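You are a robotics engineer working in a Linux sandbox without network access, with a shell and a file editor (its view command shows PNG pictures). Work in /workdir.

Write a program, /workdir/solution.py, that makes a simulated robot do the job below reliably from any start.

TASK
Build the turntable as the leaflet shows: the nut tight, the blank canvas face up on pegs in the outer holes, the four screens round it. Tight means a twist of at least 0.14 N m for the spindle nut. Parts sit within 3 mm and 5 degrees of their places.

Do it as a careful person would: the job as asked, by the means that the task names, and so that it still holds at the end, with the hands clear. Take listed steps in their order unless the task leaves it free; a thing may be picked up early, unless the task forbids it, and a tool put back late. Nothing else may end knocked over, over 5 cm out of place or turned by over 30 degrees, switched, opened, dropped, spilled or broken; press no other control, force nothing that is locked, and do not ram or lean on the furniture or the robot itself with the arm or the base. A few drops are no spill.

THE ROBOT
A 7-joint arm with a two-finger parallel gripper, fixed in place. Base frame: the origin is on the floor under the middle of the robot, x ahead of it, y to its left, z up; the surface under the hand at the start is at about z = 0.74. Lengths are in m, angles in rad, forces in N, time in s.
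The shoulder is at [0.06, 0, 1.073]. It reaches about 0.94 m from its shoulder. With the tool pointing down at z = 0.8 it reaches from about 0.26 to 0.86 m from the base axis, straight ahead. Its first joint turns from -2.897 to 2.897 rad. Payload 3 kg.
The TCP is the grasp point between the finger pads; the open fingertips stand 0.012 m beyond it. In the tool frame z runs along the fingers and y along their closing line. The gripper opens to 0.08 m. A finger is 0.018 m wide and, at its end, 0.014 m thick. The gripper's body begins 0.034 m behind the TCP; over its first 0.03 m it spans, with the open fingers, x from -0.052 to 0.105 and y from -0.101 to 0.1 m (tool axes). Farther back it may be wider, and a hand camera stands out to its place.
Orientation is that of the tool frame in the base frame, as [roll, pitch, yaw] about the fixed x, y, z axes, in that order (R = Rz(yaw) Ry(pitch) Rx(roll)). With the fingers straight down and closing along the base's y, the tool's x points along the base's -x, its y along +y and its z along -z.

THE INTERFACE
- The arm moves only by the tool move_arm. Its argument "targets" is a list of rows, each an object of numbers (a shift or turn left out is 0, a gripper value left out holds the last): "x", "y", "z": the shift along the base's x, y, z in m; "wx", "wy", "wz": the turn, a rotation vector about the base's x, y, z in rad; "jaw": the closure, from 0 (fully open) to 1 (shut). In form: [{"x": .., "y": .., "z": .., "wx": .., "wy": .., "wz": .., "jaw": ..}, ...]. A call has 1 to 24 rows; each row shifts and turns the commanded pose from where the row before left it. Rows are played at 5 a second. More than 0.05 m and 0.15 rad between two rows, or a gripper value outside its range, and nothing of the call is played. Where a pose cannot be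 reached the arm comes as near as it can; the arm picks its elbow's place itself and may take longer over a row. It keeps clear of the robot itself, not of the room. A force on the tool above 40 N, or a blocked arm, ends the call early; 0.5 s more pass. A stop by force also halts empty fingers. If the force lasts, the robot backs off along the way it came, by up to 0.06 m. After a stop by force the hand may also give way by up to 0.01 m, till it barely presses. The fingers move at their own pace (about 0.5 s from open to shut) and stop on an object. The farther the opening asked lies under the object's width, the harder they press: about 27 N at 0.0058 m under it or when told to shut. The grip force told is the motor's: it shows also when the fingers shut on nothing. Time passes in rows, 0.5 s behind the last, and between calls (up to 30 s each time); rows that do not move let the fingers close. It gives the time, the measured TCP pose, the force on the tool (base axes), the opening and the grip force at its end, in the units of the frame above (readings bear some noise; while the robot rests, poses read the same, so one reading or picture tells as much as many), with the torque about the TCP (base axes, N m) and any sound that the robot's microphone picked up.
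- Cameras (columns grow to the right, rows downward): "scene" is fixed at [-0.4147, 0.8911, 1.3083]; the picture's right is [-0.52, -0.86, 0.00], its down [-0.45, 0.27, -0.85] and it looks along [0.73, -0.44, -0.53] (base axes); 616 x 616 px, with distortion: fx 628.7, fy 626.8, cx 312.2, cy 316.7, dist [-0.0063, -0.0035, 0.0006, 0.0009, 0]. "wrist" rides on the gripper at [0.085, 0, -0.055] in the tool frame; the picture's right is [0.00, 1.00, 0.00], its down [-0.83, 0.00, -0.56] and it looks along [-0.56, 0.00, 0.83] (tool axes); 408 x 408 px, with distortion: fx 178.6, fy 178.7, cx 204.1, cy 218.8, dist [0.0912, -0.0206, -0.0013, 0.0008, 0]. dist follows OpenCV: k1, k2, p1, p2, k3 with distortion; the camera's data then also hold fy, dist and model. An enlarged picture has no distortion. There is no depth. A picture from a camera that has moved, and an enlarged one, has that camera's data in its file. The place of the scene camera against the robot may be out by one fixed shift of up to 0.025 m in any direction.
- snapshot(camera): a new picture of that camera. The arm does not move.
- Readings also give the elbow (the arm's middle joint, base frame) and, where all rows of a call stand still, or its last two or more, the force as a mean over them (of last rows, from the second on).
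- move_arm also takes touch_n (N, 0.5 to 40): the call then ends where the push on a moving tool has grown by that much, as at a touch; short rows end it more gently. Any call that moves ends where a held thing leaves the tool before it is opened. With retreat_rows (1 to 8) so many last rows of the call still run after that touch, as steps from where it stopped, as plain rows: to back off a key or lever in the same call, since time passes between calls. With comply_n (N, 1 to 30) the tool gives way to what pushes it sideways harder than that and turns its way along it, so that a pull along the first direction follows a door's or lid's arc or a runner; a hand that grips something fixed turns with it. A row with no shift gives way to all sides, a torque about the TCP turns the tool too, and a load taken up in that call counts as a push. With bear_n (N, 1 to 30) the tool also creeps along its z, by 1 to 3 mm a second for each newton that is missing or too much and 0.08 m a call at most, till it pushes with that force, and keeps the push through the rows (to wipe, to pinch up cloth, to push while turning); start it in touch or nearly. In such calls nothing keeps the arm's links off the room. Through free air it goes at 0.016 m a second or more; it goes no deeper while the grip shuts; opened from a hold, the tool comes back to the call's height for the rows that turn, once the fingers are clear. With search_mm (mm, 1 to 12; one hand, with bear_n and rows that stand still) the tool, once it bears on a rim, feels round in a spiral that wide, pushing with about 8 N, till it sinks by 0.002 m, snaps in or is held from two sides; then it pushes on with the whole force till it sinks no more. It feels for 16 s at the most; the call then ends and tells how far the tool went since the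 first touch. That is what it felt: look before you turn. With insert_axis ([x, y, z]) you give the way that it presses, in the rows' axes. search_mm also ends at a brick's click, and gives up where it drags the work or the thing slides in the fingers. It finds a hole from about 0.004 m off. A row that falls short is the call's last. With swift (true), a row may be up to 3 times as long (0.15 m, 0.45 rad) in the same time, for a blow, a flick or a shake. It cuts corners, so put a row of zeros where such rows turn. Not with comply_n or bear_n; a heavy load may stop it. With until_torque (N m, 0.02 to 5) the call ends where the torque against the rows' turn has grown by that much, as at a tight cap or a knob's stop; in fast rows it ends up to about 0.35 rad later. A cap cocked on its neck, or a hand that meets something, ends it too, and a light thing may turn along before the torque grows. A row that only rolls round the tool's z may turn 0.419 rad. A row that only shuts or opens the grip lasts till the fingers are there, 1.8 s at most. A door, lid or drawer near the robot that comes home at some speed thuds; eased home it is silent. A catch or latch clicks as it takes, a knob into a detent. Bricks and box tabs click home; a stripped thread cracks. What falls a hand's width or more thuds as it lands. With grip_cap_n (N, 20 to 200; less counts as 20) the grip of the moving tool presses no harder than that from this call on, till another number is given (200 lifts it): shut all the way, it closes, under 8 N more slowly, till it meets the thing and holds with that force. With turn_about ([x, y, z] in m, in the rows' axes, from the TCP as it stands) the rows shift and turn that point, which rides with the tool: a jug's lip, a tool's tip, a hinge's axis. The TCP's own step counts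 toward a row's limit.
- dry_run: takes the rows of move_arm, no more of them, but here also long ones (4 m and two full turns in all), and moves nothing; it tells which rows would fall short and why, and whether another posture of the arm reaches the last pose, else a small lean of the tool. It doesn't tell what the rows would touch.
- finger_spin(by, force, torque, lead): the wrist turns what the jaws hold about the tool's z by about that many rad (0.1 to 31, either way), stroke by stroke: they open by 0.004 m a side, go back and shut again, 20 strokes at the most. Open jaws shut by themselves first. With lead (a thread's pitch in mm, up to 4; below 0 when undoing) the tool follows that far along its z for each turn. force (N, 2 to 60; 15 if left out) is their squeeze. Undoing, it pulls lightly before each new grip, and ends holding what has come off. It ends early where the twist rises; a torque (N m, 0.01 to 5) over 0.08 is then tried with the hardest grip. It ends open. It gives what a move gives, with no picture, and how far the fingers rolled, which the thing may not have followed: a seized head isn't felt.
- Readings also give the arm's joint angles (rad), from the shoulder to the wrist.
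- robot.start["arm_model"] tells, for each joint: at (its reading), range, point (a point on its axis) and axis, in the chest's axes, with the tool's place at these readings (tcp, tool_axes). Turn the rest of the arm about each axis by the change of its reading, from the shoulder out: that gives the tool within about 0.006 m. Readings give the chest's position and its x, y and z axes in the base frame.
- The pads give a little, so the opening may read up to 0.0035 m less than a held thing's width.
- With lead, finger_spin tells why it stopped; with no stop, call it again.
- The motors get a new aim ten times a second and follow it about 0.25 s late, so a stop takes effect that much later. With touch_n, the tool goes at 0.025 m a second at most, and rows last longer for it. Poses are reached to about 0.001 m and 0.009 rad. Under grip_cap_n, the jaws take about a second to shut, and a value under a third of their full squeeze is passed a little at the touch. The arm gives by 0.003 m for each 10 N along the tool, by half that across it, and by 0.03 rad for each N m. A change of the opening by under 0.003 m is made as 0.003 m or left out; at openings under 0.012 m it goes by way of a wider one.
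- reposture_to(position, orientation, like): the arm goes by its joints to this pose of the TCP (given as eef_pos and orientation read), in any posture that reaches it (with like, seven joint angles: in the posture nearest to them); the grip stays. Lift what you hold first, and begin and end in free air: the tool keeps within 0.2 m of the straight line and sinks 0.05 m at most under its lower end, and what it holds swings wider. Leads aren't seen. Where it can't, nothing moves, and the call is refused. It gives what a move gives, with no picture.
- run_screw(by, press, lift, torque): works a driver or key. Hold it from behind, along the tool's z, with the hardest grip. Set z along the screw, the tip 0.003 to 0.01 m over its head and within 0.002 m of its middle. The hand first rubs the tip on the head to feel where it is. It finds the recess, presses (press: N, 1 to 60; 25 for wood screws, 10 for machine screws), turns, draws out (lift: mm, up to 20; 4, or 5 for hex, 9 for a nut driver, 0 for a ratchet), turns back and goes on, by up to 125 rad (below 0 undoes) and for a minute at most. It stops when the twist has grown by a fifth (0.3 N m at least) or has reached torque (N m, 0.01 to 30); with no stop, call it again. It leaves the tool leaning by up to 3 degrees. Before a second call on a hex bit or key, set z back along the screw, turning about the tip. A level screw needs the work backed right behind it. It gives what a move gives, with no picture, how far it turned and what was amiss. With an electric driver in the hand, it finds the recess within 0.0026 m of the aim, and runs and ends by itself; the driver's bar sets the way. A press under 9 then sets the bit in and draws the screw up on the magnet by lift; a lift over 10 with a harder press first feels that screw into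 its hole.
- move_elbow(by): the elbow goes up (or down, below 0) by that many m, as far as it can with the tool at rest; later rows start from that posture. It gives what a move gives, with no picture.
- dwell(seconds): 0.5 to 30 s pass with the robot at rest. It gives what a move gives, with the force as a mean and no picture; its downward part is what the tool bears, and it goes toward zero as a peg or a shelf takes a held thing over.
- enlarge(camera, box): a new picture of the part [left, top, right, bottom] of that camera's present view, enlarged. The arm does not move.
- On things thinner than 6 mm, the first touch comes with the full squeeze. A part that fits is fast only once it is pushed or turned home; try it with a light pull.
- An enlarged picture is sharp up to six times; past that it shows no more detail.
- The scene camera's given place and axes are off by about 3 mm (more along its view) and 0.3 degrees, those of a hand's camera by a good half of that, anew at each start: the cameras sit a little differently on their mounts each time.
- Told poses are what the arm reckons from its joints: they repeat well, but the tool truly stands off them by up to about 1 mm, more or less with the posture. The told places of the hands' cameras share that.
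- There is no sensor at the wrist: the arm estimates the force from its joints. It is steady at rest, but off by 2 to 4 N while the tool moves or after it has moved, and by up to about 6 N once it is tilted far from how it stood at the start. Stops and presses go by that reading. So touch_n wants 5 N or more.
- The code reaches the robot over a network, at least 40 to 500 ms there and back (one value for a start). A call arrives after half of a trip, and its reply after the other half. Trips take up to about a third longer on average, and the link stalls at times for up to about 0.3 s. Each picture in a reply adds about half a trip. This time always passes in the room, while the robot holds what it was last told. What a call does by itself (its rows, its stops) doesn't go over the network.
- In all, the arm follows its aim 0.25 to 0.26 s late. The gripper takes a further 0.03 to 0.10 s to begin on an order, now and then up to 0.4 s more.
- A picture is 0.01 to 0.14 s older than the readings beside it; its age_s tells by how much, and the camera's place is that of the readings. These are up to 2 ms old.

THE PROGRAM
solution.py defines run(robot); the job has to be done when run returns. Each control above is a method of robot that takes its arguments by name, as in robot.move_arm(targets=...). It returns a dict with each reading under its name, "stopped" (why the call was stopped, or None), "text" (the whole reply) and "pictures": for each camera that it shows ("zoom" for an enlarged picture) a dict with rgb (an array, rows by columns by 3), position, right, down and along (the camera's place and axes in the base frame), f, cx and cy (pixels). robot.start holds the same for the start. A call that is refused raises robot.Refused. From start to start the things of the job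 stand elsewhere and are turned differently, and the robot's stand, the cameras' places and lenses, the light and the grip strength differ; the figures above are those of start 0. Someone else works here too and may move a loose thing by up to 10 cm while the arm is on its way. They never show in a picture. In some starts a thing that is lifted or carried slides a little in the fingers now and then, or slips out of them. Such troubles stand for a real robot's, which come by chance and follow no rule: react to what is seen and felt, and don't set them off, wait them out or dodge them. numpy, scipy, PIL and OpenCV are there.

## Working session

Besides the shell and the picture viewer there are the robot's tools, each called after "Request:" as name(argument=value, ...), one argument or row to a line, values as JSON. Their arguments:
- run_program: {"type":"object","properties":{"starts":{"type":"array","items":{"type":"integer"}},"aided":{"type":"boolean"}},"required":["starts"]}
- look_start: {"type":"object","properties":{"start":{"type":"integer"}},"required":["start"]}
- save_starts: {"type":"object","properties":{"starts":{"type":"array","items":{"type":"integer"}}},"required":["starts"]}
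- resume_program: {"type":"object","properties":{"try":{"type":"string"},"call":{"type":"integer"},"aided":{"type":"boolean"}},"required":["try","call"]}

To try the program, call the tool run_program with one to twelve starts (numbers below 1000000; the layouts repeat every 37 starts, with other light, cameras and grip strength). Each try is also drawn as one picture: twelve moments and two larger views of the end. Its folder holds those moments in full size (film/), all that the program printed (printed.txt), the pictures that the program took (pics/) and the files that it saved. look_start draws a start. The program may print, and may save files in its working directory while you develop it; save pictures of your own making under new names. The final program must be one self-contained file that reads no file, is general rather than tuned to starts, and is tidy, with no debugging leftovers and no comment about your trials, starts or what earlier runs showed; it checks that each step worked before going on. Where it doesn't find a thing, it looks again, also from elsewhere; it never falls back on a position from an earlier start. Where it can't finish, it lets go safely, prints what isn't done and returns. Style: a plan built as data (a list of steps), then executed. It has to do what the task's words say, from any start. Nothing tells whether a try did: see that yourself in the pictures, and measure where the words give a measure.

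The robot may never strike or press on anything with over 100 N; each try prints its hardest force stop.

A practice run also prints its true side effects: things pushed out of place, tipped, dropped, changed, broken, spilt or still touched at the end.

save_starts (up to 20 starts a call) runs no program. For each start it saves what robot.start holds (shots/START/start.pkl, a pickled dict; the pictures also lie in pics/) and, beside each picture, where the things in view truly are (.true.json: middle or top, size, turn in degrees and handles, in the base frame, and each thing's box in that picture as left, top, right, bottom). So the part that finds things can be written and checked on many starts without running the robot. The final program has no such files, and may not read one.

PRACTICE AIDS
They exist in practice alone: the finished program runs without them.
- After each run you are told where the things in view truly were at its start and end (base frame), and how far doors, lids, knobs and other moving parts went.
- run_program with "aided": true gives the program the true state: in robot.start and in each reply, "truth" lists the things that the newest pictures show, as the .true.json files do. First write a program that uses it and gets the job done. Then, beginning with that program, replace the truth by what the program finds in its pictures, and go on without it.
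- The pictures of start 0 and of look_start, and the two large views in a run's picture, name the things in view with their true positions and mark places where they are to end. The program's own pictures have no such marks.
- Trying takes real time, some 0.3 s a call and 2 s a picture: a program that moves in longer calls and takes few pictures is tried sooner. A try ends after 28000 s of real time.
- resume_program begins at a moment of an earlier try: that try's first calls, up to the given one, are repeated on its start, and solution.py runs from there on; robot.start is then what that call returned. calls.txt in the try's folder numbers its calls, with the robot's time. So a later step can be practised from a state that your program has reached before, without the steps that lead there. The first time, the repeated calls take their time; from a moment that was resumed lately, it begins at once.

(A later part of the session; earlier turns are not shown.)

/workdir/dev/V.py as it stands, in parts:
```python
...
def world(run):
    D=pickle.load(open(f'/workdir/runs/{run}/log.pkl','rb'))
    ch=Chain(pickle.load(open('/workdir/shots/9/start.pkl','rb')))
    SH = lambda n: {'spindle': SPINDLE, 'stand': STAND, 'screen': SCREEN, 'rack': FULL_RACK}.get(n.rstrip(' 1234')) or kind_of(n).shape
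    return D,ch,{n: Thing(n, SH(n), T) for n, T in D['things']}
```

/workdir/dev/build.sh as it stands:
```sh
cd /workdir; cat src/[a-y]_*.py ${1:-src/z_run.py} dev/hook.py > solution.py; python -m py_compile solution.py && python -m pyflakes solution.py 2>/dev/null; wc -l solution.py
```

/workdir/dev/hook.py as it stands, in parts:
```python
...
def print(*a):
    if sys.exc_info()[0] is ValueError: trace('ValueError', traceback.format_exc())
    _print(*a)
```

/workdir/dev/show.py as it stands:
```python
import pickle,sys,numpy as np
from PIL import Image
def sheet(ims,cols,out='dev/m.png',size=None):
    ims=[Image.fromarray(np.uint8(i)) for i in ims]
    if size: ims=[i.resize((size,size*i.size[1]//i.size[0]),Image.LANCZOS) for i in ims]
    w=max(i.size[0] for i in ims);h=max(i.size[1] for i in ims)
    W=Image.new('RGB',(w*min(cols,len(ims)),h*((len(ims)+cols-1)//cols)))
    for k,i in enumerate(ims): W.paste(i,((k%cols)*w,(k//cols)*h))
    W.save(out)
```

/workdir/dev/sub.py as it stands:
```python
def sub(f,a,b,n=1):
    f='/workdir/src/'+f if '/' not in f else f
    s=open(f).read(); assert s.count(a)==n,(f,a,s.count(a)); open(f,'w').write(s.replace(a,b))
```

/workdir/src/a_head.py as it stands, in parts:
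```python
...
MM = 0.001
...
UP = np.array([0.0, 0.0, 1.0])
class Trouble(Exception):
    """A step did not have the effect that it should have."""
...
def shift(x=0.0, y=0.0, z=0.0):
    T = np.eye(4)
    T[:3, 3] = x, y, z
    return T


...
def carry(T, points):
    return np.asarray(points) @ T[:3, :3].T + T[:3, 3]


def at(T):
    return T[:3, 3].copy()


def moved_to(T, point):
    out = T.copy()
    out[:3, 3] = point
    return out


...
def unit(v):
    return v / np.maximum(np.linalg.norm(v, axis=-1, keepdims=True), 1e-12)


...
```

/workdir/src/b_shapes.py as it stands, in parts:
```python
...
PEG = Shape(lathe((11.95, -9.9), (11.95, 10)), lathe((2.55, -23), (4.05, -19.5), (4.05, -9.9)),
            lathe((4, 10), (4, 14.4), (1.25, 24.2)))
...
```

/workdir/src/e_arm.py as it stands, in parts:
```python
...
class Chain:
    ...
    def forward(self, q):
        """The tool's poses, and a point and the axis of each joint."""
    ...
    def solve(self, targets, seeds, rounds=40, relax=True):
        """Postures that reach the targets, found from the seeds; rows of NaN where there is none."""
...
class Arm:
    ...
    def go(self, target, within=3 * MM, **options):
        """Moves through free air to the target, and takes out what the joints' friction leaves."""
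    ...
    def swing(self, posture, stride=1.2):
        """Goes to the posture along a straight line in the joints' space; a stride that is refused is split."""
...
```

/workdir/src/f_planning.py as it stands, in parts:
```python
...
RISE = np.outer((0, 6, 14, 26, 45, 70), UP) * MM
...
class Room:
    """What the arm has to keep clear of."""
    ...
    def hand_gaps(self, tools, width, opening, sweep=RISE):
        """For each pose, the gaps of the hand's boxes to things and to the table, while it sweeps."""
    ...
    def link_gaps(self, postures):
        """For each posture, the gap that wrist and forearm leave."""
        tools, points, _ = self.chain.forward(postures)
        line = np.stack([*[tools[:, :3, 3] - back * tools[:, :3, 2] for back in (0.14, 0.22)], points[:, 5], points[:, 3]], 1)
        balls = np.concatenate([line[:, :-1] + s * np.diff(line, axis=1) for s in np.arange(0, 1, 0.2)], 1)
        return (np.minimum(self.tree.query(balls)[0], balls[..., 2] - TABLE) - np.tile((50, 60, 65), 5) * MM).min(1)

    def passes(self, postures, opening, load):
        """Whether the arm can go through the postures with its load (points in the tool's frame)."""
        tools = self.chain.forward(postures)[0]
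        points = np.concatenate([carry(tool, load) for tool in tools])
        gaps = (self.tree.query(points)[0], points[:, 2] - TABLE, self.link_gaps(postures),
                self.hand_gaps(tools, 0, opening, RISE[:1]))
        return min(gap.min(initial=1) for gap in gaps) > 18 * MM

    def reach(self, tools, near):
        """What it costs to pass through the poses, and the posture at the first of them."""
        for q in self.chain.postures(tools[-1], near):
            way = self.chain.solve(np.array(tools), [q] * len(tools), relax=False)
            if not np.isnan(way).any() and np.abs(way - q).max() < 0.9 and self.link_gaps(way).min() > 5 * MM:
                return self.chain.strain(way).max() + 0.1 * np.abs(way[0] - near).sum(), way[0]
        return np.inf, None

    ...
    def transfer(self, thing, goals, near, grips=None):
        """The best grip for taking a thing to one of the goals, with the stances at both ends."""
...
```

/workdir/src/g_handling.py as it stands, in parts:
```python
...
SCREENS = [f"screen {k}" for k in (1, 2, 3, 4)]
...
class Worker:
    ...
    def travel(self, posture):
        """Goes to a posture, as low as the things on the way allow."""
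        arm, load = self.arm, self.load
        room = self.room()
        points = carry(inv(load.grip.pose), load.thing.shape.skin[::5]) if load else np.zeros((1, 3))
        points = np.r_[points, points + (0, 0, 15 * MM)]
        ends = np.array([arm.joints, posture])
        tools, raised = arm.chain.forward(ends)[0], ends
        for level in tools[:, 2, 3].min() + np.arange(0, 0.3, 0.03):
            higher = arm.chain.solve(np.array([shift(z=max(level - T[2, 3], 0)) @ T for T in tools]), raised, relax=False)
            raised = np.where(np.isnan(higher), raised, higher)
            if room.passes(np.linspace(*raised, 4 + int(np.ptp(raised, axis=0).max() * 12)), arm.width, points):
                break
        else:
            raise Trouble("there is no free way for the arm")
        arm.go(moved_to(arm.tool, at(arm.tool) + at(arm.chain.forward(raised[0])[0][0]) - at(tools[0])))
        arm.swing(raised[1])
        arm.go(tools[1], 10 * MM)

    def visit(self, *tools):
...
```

```bash
cd /workdir && sed -n 4,75p runs/053_start347/trace.txt | cut -c1-210
```

```text
  51.4 c47 measure_base base p31 sh 0.74 d [-0.  -0.  -0.3] [-0. -0.  0.] at [0.2883 0.5177 0.7397] 
  62.0 c52 check_neighbours hub p32 sh 0.68 d [ 0.7 -0.8  0. ] [ 0. -0. -0.] at [0.4252 0.3135 0.74  ] 
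  62.0 c52 check_neighbours hub p32 sh 0.68 d [ 0.7 -0.8  0. ] [ 0. -0. -0.] at [0.4252 0.3135 0.74  ] 
  62.0 c52 check_neighbours collar p32 sh 0.58 d [ 0.2  0.2 -0. ] [-0.  0.  0.] at [0.3856 0.3689 0.74  ] 
  62.0 c52 check_neighbours collar p32 sh 0.58 d [ 0.2  0.2 -0. ] [-0.  0.  0.] at [0.3856 0.3689 0.74  ] 
  62.0 c53 sight slide ring p33 sh 0.79 d [-1.4  0.1  0.4] [-0. -0. -0.] at [0.3375 0.2387 0.7404] 
  62.0 c53 sight slide ring p33 sh 0.79 d [-1.4  0.1  0.4] [-0. -0. -0.] at [0.3375 0.2387 0.7404] 
  63.7 c55 sight slide ring p34 sh 0.59 d [ 0.2 -0.3  0.6] [-0. -0. -0.] at [0.3374 0.2391 0.7406] 
  63.7 c55 sight slide ring p34 sh 0.59 d [ 0.2 -0.3  0.6] [-0. -0. -0.] at [0.3374 0.2391 0.7406] 
  63.7 c55 sight slide ring p34 sh 0.55 d [-0.1  0.   0.6] [-0.  0.  0.] at [0.3374 0.239  0.7406] 
  76.1 c67 see_load slide ring p35 sh 0.73 d [ 0.6  0.  -0.7] [0.2 0.9 0.3] at [0.3372 0.2387 0.7707] 
  76.1 c67 take slide ring lean 0 cost 1.2 w 0.0403 F 28.6
  78.7 c68     move_arm {'stopped': 'stopped in row 4: the held thing left the tool; the commande'} tcp [0.3372 0.239  0.8438] F [-1.2, -0.9, 0.7] w 0.0
  78.7 c68 !! travel a move ended early: stopped in row 4: the held thing left the tool; the commanded pose is now the measured one
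  97.3 c103 look_over_table leaflet[0.423 0.631] holder[0.578 0.352] rack[-0.007  0.784] stand[0.11  0.666] canvas[0.11  0.666] yellow arm[0.465 0.248] orange arm[0.556 0.208] hub[0.425 0.314] nut[0.652 0.152] 
 133.4 c110 measure_base base p63 sh 0.75 d [ 0.3  0.  -0.1] [-0.  0. -0.] at [0.2884 0.5179 0.7399] 
 133.4 c110 measure_base base p63 sh 0.75 d [ 0.3  0.  -0.1] [-0.  0. -0.] at [0.2884 0.5179 0.7399] 
 133.4 c110 measure_base base p63 sh 0.75 d [ 0.   0.  -0.1] [-0. -0. -0.] at [0.2884 0.5179 0.7399] 
 143.9 c115 check_neighbours hub p64 sh 0.67 d [0.3 0.2 0.1] [-0. -0. -0.] at [0.4253 0.3138 0.7401] 
 143.9 c115 check_neighbours hub p64 sh 0.67 d [0.3 0.2 0.1] [-0. -0. -0.] at [0.4253 0.3138 0.7401] 
 143.9 c115 check_neighbours collar p64 sh 0.56 d [ 0.1  0.4 -0. ] [-0.  0.  0.] at [0.3857 0.3693 0.74  ] 
 143.9 c115 check_neighbours collar p64 sh 0.56 d [ 0.1  0.4 -0. ] [-0.  0.  0.] at [0.3857 0.3693 0.74  ] 
 143.9 c116 sight slide ring p65 sh 0.81 d [-2.5  0.2  0.4] [-0. -0. -0.] at [0.3399 0.2381 0.7404] 
 143.9 c116 sight slide ring p65 sh 0.80 d [-2.5  0.2  0.4] [-0. -0. -0.] at [0.34   0.2381 0.7404] 
 145.7 c118 sight slide ring p66 sh 0.58 d [-0.1  0.3  0.4] [ 0. -0. -0.] at [0.3399 0.2378 0.7404] 
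 145.7 c118 sight slide ring p66 sh 0.58 d [-0.1  0.3  0.4] [ 0. -0. -0.] at [0.3399 0.2378 0.7404] 
 145.7 c118 sight slide ring p66 sh 0.67 d [ 0.1 -0.1  0.3] [ 0. -0. -0.] at [0.3399 0.238  0.7403] 
 157.1 c129 see_load slide ring p67 sh 0.72 d [-0.8  0.  -0.5] [0.  0.6 0. ] at [0.3383 0.2377 0.7704] 
 157.1 c129 take slide ring lean 0 cost 1.2 w 0.0403 F 29.3
 166.8 c134     move_arm {'stopped': 'stopped in row 4: the held thing left the tool; the commande'} tcp [0.2453 0.5607 0.8647] F [-2.6, 0.2, 1.1] w 0.0
 183.2 c168 look_over_table leaflet[0.423 0.631] holder[0.578 0.352] rack[-0.007  0.784] stand[0.11  0.666] canvas[0.11  0.666] yellow arm[0.465 0.248] orange arm[0.556 0.208] hub[0.425 0.314] nut[0.652 0.152] 
 217.1 c175 measure_base base p95 sh 0.75 d [-0.3 -0.1 -0.2] [-0.  0.  0.] at [0.2883 0.5176 0.7398] 
 217.1 c175 measure_base base p95 sh 0.75 d [-0.3 -0.1 -0.2] [-0.  0.  0.] at [0.2883 0.5176 0.7398] 
 217.1 c175 measure_base base p95 sh 0.75 d [-0.  -0.  -0.2] [-0.  0. -0.] at [0.2883 0.5176 0.7398] 
 222.9 c179 sight slide ring p96 sh 0.82 d [-0.8 -0.4  0.9] [-0. -0.  0.] at [0.2596 0.5497 0.7549] 
 222.9 c179 sight slide ring p96 sh 0.82 d [-0.8 -0.4  0.9] [-0. -0.  0.] at [0.2596 0.5497 0.7549] 
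 224.4 c181 sight slide ring p97 sh 0.76 d [0.1 0.  0.8] [-0. -0.  0.] at [0.2595 0.5497 0.7548] 
 224.4 c181 sight slide ring p97 sh 0.76 d [0.1 0.  0.8] [-0. -0.  0.] at [0.2595 0.5497 0.7548] 
 224.4 c181 sight slide ring p97 sh 0.77 d [-0.1 -0.   1. ] [-0.  0.  0.] at [0.2595 0.5497 0.755 ] 
 229.9 c186 see_load slide ring p98 sh 0.64 d [-0.1  0.  -1.1] [0.2 1.2 0. ] at [0.2604 0.5493 0.7845] 
 229.9 c186 take slide ring lean -12 cost 1.3 w 0.0403 F 29.3
 237.2 c191 see_load slide ring p99 sh 0.62 d [-0.  -0.1  0. ] [-0.2 -0.  -0.1] at [0.2465 0.5608 0.8527] 
 237.2 c192 aim spindle p100 sh 0.57 d [ 0.5 -0.4  0.3] [0. 0. 0.] at [0.2889 0.5176 0.7403] 
 237.2 c192 aim spindle p100 sh 0.57 d [ 0.5 -0.4  0.2] [ 0.  0. -0.] at [0.2889 0.5176 0.7402] 
 240.0 c194 see_load slide ring p101 sh 0.59 d [ 0.  0. -0.] [ 0.1 -0.   0. ] at [0.2882 0.5174 0.8217] 
 240.0 c195 aim spindle p102 sh 0.56 d [-0.4  0.4  1. ] [ 0.  0. -0.] at [0.2883 0.5176 0.741 ] 
 245.6 c197 lower left -0.6
 250.3 c202 sits slide ring p103 sh 0.82 d [-0.8 -0.3  1.4] [ 0.2 -0.5  0. ] at [0.2875 0.5173 0.7554] 
 256.1 c207 check_neighbours yellow arm p104 sh 0.66 d [ 0.1 -0.6  0.1] [-0. -0.  0.] at [0.4651 0.2475 0.7401] 
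 256.1 c207 check_neighbours yellow arm p104 sh 0.66 d [ 0.1 -0.6  0.1] [-0. -0.  0.] at [0.4651 0.2475 0.7401] 
 256.1 c207 check_neighbours collar p104 sh 0.54 d [-0.9  0.1 -0. ] [-0.  0.  0.] at [0.3848 0.3694 0.74  ] 
 256.1 c207 check_neighbours collar p104 sh 0.54 d [-0.9  0.   0. ] [-0.  0.  0.] at [0.3849 0.3693 0.74  ] 
 256.1 c207 check_neighbours peg 3 p104 sh 0.69 d [ 0.3  1.  -0. ] [ 0. -0.  0.] at [0.4945 0.4806 0.763 ] 
 256.1 c207 check_neighbours peg 3 p104 sh 0.68 d [0.2 0.7 0. ] [ 0. -0.  0.] at [0.4944 0.4802 0.763 ] 
 256.1 c208 sight hub p105 sh 0.60 d [-0.8  0.5  0.5] [-0.  0. -0.] at [0.4245 0.3137 0.7405] 
 256.1 c208 sight hub p105 sh 0.60 d [-0.8  0.5  0.5] [-0.  0. -0.] at [0.4245 0.3137 0.7405] 
 258.0 c210 sight hub p106 sh 0.65 d [-0.1  0.2  0.5] [-0. -0. -0.] at [0.4242 0.3139 0.7405] 
 258.0 c210 sight hub p106 sh 0.65 d [-0.1  0.2  0.5] [-0. -0. -0.] at [0.4242 0.3139 0.7405] 
 258.0 c210 sight hub p106 sh 0.62 d [ 0.  -0.1  0.6] [-0.  0.  0.] at [0.4243 0.3138 0.7406] 
 265.0 c216 see_load hub p107 sh 0.64 d [-0.  -0.  -0.8] [ 0.1  0.1 -0. ] at [0.4248 0.3137 0.7707] 
 265.0 c216 take hub lean 0 cost 0.3 w 0.0581 F 29.2
 270.9 c220 see_load hub p108 sh 0.64 d [ 0.1  0.  -0.1] [0.2 0.  0. ] at [0.2287 0.5175 0.8515] 
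 270.9 c221 aim spindle p109 sh 0.57 d [ 0.5 -0.2  0.2] [ 0.  0. -0.] at [0.2888 0.5178 0.7402] 
 270.9 c221 aim spindle p109 sh 0.57 d [ 0.6 -0.2  0.2] [-0.  0. -0.] at [0.2889 0.5179 0.7402] 
 274.1 c223 see_load hub p110 sh 0.64 d [ 0.1 -0.  -0. ] [-0.1  0.  -0. ] at [0.2889 0.5182 0.822 ] 
 274.1 c224 aim spindle p111 sh 0.63 d [-0.5 -0.1  0.7] [0. 0. 0.] at [0.2885 0.5174 0.7407] 
 280.6 c226     move_arm {'stopped': 'stopped in row 14: the force on the tool changed by as much '} tcp [0.2891 0.5176 0.7843] F [-1.2, -0.7, 2.5] w 0.0581
 280.6 c226 lower left 0.8
 285.8 c231 sits hub p112 sh 0.61 d [0.4 0.1 0.8] [-0.1 -0.2 -0.1] at [0.2889 0.5175 0.7668] 
 291.4 c236 check_neighbours orange arm p113 sh 0.60 d [ 0.1 -0.5 -0.1] [ 0.  -0.  -0.1] at [0.5565 0.2078 0.7399] 
 291.4 c236 check_neighbours orange arm p113 sh 0.60 d [ 0.1 -0.5 -0.1] [ 0.  -0.  -0.1] at [0.5565 0.2078 0.7399] 
 291.4 c236 check_neighbours collar p113 sh 0.61 d [-0.3  1.  -0. ] [-0. -0. -0.] at [0.3845 0.3703 0.74  ] 
```

```bash
cd /workdir && cat > dev/t_351.py <<'EOF'
exec(open('/workdir/dev/V.py').read())
D,ch,th=world('053_start351')
for n in SCREENS: th.pop(n)
th['canvas'].pose=th['stand'].pose.copy()
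seats=[th['peg 1'].pose,th['peg 2'].pose]
th['peg 1'].pose=shift(.6779,.495,.763); th['peg 2'].pose=shift(.441,.55,.763)
peg=th['peg 1']
room=Room(ch,[t for t in th.values() if t is not peg])
for k in (138,170):
    q0=D['log'][k]['q']
    grip,take,put=room.transfer(peg,seats,q0); print(take.posture,put.posture,D['log'][141 if k==138 else 173]['q'])
    points = carry(inv(grip.pose), PEG.skin[::5]); points = np.r_[points, points + (0, 0, 15 * MM)]
    ends = np.array([D['log'][141 if k==138 else 173]['q'], put.posture])
    tools, raised = ch.forward(ends)[0], ends
    for level in tools[:, 2, 3].min() + np.arange(0, 0.3, 0.03):
        higher = ch.solve(np.array([shift(z=max(level - T[2, 3], 0)) @ T for T in tools]), raised, relax=False)
        raised = np.where(np.isnan(higher), raised, higher)
        P=np.linspace(*raised, 4 + int(np.ptp(raised, axis=0).max() * 12)); T=ch.forward(P)[0]
        pts = np.concatenate([carry(tool, points) for tool in T])
        lg=room.link_gaps(P); hg=room.hand_gaps(T,0,.023,RISE[:1]).min(1)
        print(round(level,3),np.isnan(higher[:,0]),room.tree.query(pts)[0].min().round(3),lg.min().round(3),lg.argmin(),hg.min().round(3),hg.argmin(),len(P),T[:,2,3].min().round(3))
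EOF
OMP_NUM_THREADS=1 python dev/t_351.py
```

```text
[ 0.6767  1.0844 -0.0022  0.885   0.0021  1.1723 -0.896 ] [ 1.2687  0.2413  0.0505  2.2129 -0.0189  0.6878 -1.02  ] [ 0.656  1.218  0.04   0.822 -0.038  1.105 -1.67 ]
0.798 [False False] 0.001 0.021 2 0.0 1 20 0.798
0.828 [False False] 0.004 0.034 2 0.0 1 20 0.828
0.858 [False False] 0.011 0.047 1 0.0 1 20 0.858
0.888 [False False] 0.023 0.059 1 0.0 1 20 0.888
0.918 [False False] 0.035 0.072 1 0.0 1 20 0.918
0.948 [False False] 0.048 0.088 1 0.0 1 20 0.948
0.978 [False False] 0.061 0.108 1 0.007 1 21 0.978
1.008 [ True False] 0.063 0.11 1 0.009 1 21 0.978
1.038 [ True False] 0.066 0.111 1 0.011 1 20 0.978
1.068 [ True False] 0.068 0.112 0 0.013 1 20 0.978
[ 0.662   1.0846  0.0267  0.8849 -0.0256  1.1725 -0.8864] [ 1.2687  0.2413  0.0505  2.2129 -0.0189  0.6878 -1.02  ] [ 0.644  1.211  0.059  0.84  -0.056  1.093 -1.663]
0.796 [False False] 0.001 0.022 2 0.0 1 20 0.796
0.826 [False False] 0.004 0.035 2 0.0 2 20 0.826
0.856 [False False] 0.012 0.048 1 0.0 1 19 0.856
0.886 [False False] 0.023 0.06 1 0.0 1 19 0.886
0.916 [False False] 0.035 0.073 1 0.0 2 20 0.916
0.946 [False False] 0.049 0.088 1 0.0 2 20 0.946
0.976 [False False] 0.062 0.108 1 0.006 1 21 0.976
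1.006 [False False] 0.074 0.131 1 0.039 2 22 1.006
1.036 [ True False] 0.077 0.132 1 0.043 2 21 1.006
1.066 [ True False] 0.079 0.134 1 0.047 2 21 1.006
```

```bash
cd /workdir && cat dev/drops.py; python dev/drops.py | cut -c1-170 | tail -50
```

```text
import glob,re
n=0
for f in sorted(glob.glob('runs/0*/trace.txt')):
    L=open(f).read().split('\n'); full=any('sits screen 4' in l for l in L); n+=full
    for i,l in enumerate(L):
        if ('left the tool' in l and '!!' not in l) or ('has left the fingers' in l and 'left the tool' not in L[i-1]) or 'slid in' in l:
            prev=[x for x in L[:i] if re.search(r' (sight|take|approach) .* p\d+ ',x)]
            if not prev: continue
            m=re.search(r'([\d.]+) c\d+ \w+ (.*?) p\d+.* at (\[.*?\])',prev[-1])
            tk=[x for x in L[:i] if re.search(r'c\d+ take.* w ',x)]; dt=float(l.split()[0])-float(tk[-1].split()[0]) if tk and float(tk[-1].split()[0])>float(m[1]) else None
            p=re.search(r'tcp (\[.*?\])',l)
            print(f.split('/')[1],m[2],m[3],'after take',dt and round(dt,1),l.split()[2],p and p[1], 'slid' in l)
print(n,'full')
027_start12 collar [0.5193 0.0805 0.7398] after take 4.6 reposture_to [0.4775 0.277  0.8489] False
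027_start2 slide ring [0.5166 0.2446 0.7405] after take None move_arm [0.517  0.2448 0.7846] False
027_start2 slide ring [0.5216 0.246  0.7412] after take 4.3 reposture_to [0.4587 0.465  0.8884] False
027_start9 screen 2 [0.49   0.5434 0.746 ] after take None !! None True
027_start9 screen 2 [0.492  0.5418 0.7462] after take None !! None True
028_start15 hub [0.521  0.2154 0.74  ] after take None move_arm [0.5207 0.215  0.7884] False
028_start2 slide ring [0.5162 0.2459 0.7403] after take 18.8 move_arm [0.4579 0.4609 0.7866] False
028_start5 hub [0.4819 0.2536 0.7407] after take None move_arm [0.4817 0.253  0.7888] False
028_start5 hub [0.4805 0.2562 0.7407] after take None move_arm [0.4812 0.2558 0.7874] False
028_start5 hub [0.4797 0.2572 0.7409] after take 4.6 move_arm [0.4795 0.2573 0.8182] False
028_start5 hub [0.4745 0.2581 0.7406] after take 6.0 reposture_to [0.3723 0.4108 0.8775] False
028_start8 hub [0.4061 0.1802 0.7399] after take 4.8 reposture_to [0.4077 0.2181 0.8562] False
028_start8 hub [0.4066 0.2038 0.7402] after take 4.8 reposture_to [0.3489 0.398  0.8826] False
029_start51 orange arm [0.5569 0.2091 0.7414] after take None move_arm [0.544  0.1696 0.7837] False
029_start51 nut [0.6552 0.1502 0.7434] after take 50.1 move_arm [0.2934 0.5187 0.872 ] False
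029_start51 peg 4 [0.5653 0.0711 0.7641] after take 13.4 reposture_to [0.4574 0.34   0.895 ] False
029_start58 slide ring [0.6211 0.0486 0.7401] after take 2.9 move_arm [0.621  0.049  0.8143] False
029_start59 rack [0.0625 0.7121 0.7456] after take None move_arm [0.019  0.6906 0.8709] False
029_start59 rack [0.0626 0.7121 0.7454] after take None !! None True
032_start51 peg 1 [0.5929 0.4579 0.7632] after take 2.8 move_arm [0.5925 0.4582 0.829 ] False
032_start64 collar [0.868  0.1876 0.7397] after take 2.3 move_arm [0.8678 0.1874 0.8149] False
033_start85 hub [0.4393 0.2783 0.7406] after take None move_arm [0.4391 0.2781 0.7885] False
034_start90 yellow arm [0.5633 0.1199 0.7401] after take 4.5 reposture_to [0.4034 0.3168 0.8839] False
034_start90 collar [ 0.6336 -0.0679  0.7408] after take 4.3 reposture_to [0.5673 0.1987 0.867 ] False
034_start90 rack [0.0985 0.6768 0.746 ] after take None !! None True
034_start95 slide ring [0.6214 0.0484 0.7398] after take 6.6 reposture_to [0.3811 0.5323 0.8867] False
034_start98 rack [0.4985 0.4108 0.7459] after take None move_arm [0.4521 0.3942 0.8713] False
036_start101 collar [0.8689 0.1878 0.7397] after take 3.1 move_arm [0.868  0.1876 0.8148] False
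036_start101 peg 2 [0.5279 0.1202 0.7632] after take None !! None False
036_start102 slide ring [0.6354 0.4615 0.7407] after take 6.0 move_arm [0.2774 0.512  0.8659] False
036_start102 slide ring [0.2859 0.5064 0.7543] after take 9.9 move_arm [0.3218 0.4718 0.8419] False
036_start102 orange arm [0.5493 0.2061 0.7399] after take 4.7 reposture_to [0.4569 0.3246 0.8673] False
036_start102 nut [0.6104 0.0271 0.7403] after take None move_arm [0.6111 0.0271 0.7858] False
036_start103 slide ring [0.3948 0.1519 0.7413] after take 4.1 reposture_to [0.3893 0.2338 0.8288] False
036_start104 rack [0.0632 0.7828 0.746 ] after take None !! None True
036_start106 yellow arm [0.5429 0.1125 0.7403] after take None move_arm [0.5078 0.0897 0.785 ] False
036_start93 orange arm [0.5008 0.1262 0.7401] after take 2.1 move_arm [0.4713 0.0968 0.845 ] False
036_start93 rack [-0.0092  0.7134  0.7462] after take None move_arm [0.0575 0.7121 0.8718] False
036_start93 rack [-0.0094  0.7127  0.7457] after take None !! None True
043_start102 orange arm [0.5491 0.2063 0.7397] after take 2.1 move_arm [0.5138 0.1842 0.8313] False
043_start216 peg 3 [ 0.8598 -0.3905  0.7627] after take 4.7 reposture_to [ 0.8106 -0.3475  0.8262] False
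043_start238 peg 4 [0.7585 0.3321 0.7637] after take 3.6 reposture_to [0.713  0.3783 0.8485] False
043_start238 peg 4 [0.6985 0.4105 0.7524] after take 9.4 move_arm [0.5269 0.1367 0.7855] False
049_start337 slide ring [ 0.4887 -0.1192  0.7405] after take 2.4 move_arm [ 0.4889 -0.1187  0.8418] False
049_start337 hub [ 0.5636 -0.1204  0.7405] after take 5.4 reposture_to [ 0.6082 -0.0303  0.8502] False
049_start342 peg 2 [ 0.4489 -0.2699  0.7631] after take 4.2 reposture_to [0.5044 0.0532 0.8875] False
053_start347 slide ring [0.3374 0.239  0.7406] after take 2.6 move_arm [0.3372 0.239  0.8438] False
053_start347 slide ring [0.3399 0.238  0.7403] after take 9.7 move_arm [0.2453 0.5607 0.8647] False
053_start350 yellow arm [0.4533 0.1778 0.7404] after take 3.2 move_arm [0.4846 0.206  0.8445] False
90 full
```

```bash
cd /workdir && PYTHONPATH=dev python - <<'EOF'
from sub import sub
sub('g_handling.py', '''        """Goes to a posture, as low as the things on the way allow."""
        arm, load = self.arm, self.load
        room = self.room()
        points = carry(inv(load.grip.pose), load.thing.shape.skin[::5]) if load else np.zeros((1, 3))
        points = np.r_[points, points + (0, 0, 15 * MM)]
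        ends = np.array([arm.joints, posture])
        tools, raised = arm.chain.forward(ends)[0], ends
        for level in tools[:, 2, 3].min() + np.arange(0, 0.3, 0.03):
            higher = arm.chain.solve(np.array([shift(z=max(level - T[2, 3], 0)) @ T for T in tools]), raised, relax=False)
            raised = np.where(np.isnan(higher), raised, higher)
            if room.passes(np.linspace(*raised, 4 + int(np.ptp(raised, axis=0).max() * 12)), arm.width, points):
                break
        else:
            raise Trouble("there is no free way for the arm")
        arm.go(moved_to(arm.tool, at(arm.tool) + at(arm.chain.forward(raised[0])[0][0]) - at(tools[0])))
        arm.swing(raised[1])
        arm.go(tools[1], 10 * MM)
''', '''        """Goes straight up, across and straight down to a posture."""
        arm, load = self.arm, self.load
        points = carry(inv(load.grip.pose), load.thing.shape.skin[::5]) if load else np.zeros((1, 3))
        raised, *across = self.room().way(np.array([arm.joints, posture]), arm.width, np.r_[points, points + 15 * MM * UP])
        here, above, there = arm.chain.forward([arm.joints, raised, posture])[0]
        arm.go(shift(*at(above) - at(here)) @ arm.tool)
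        for via in across:
            arm.swing(via)
        arm.go(there, 10 * MM)
''')
sub('f_planning.py', '''    def passes(self, postures, opening, load):
        """Whether the arm can go through the postures with its load (points in the tool's frame)."""
        tools = self.chain.forward(postures)[0]
''', '''    def passes(self, way, opening, load):
        """Whether the arm can go from posture to posture with its load (points in the tool's frame)."""
        postures = np.concatenate([np.linspace(a, b, 4 + int(np.abs(b - a).max() * 12)) for a, b in itertools.pairwise(way)])
        tools = self.chain.forward(postures)[0]
''')
sub('f_planning.py', '''    def reach(self, tools, near):
''', '''    def way(self, ends, opening, load):
        """Postures from above one end to above the other: as low as can be, or else drawn in toward the robot."""
        def shifted(postures, step):
            tools = np.array([shift(*step(at(tool))) @ tool for tool in self.chain.forward(postures)[0]])
            found = self.chain.solve(tools, postures, relax=False)
            return np.where(np.isnan(found), postures, found)

        for level in self.chain.forward(ends)[0][:, 2, 3].min() + np.arange(0, 0.3, 0.03):
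            ends = shifted(ends, lambda point: max(level - point[2], 0) * UP)
            if self.passes(ends, opening, load):
                return ends
        way = [ends[0], *shifted(ends, lambda point: 0.15 * unit((self.chain.shoulder - point)[:2])), ends[1]]
        if not self.passes(way, opening, load):
            raise Trouble("there is no free way for the arm")
        return way

    def reach(self, tools, near):
''')
EOF
cat > dev/t_351.py <<'EOF'
exec(open('/workdir/dev/V.py').read())
D,ch,th=world('053_start351')
for n in SCREENS: th.pop(n)
th['canvas'].pose=th['stand'].pose.copy()
seats=[th['peg 1'].pose,th['peg 2'].pose]
th['peg 1'].pose=shift(.6779,.495,.763); th['peg 2'].pose=shift(.441,.55,.763)
peg=th['peg 1']
room=Room(ch,[t for t in th.values() if t is not peg])
for k in (138,170):
    q0=D['log'][k]['q']
    grip,take,put=room.transfer(peg,seats,q0)
    points = carry(inv(grip.pose), PEG.skin[::5]); points = np.r_[points, points + (0, 0, 15 * MM)]
    ends = np.array([D['log'][141 if k==138 else 173]['q'], put.posture])
    w=room.way(ends,.023,points); print(np.array(w), ch.forward(w)[0][:,:3,3])
EOF
OMP_NUM_THREADS=1 python dev/t_351.py; python --version
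```

```text
[[ 0.6567  1.0205  0.0437  0.7192 -0.0341  1.4053 -1.6717]
 [ 0.6244  0.376   0.0562  1.8037 -0.0206  0.9654 -1.6684]
 [ 1.266  -0.4447  0.05    2.5345  0.0249  1.0515 -1.0537]
 [ 1.2651  0.0139  0.0544  2.0607 -0.0008  1.0671 -1.0327]] [[0.6781 0.4955 0.9776]
 [0.5611 0.4017 0.9776]
 [0.1598 0.3883 1.0676]
 [0.1971 0.5336 1.0676]]
[[ 0.6493  1.0379  0.064   0.6158 -0.0498  1.49   -1.6677]
 [ 1.2658  0.0817  0.0542  2.1427 -0.0055  0.9173 -1.0294]] [[0.6783 0.4937 1.0062]
 [0.1971 0.5336 1.0062]]
Python 3.13.15
```

```bash
cd /workdir && sh dev/build.sh
```

```text
2212 solution.py
```

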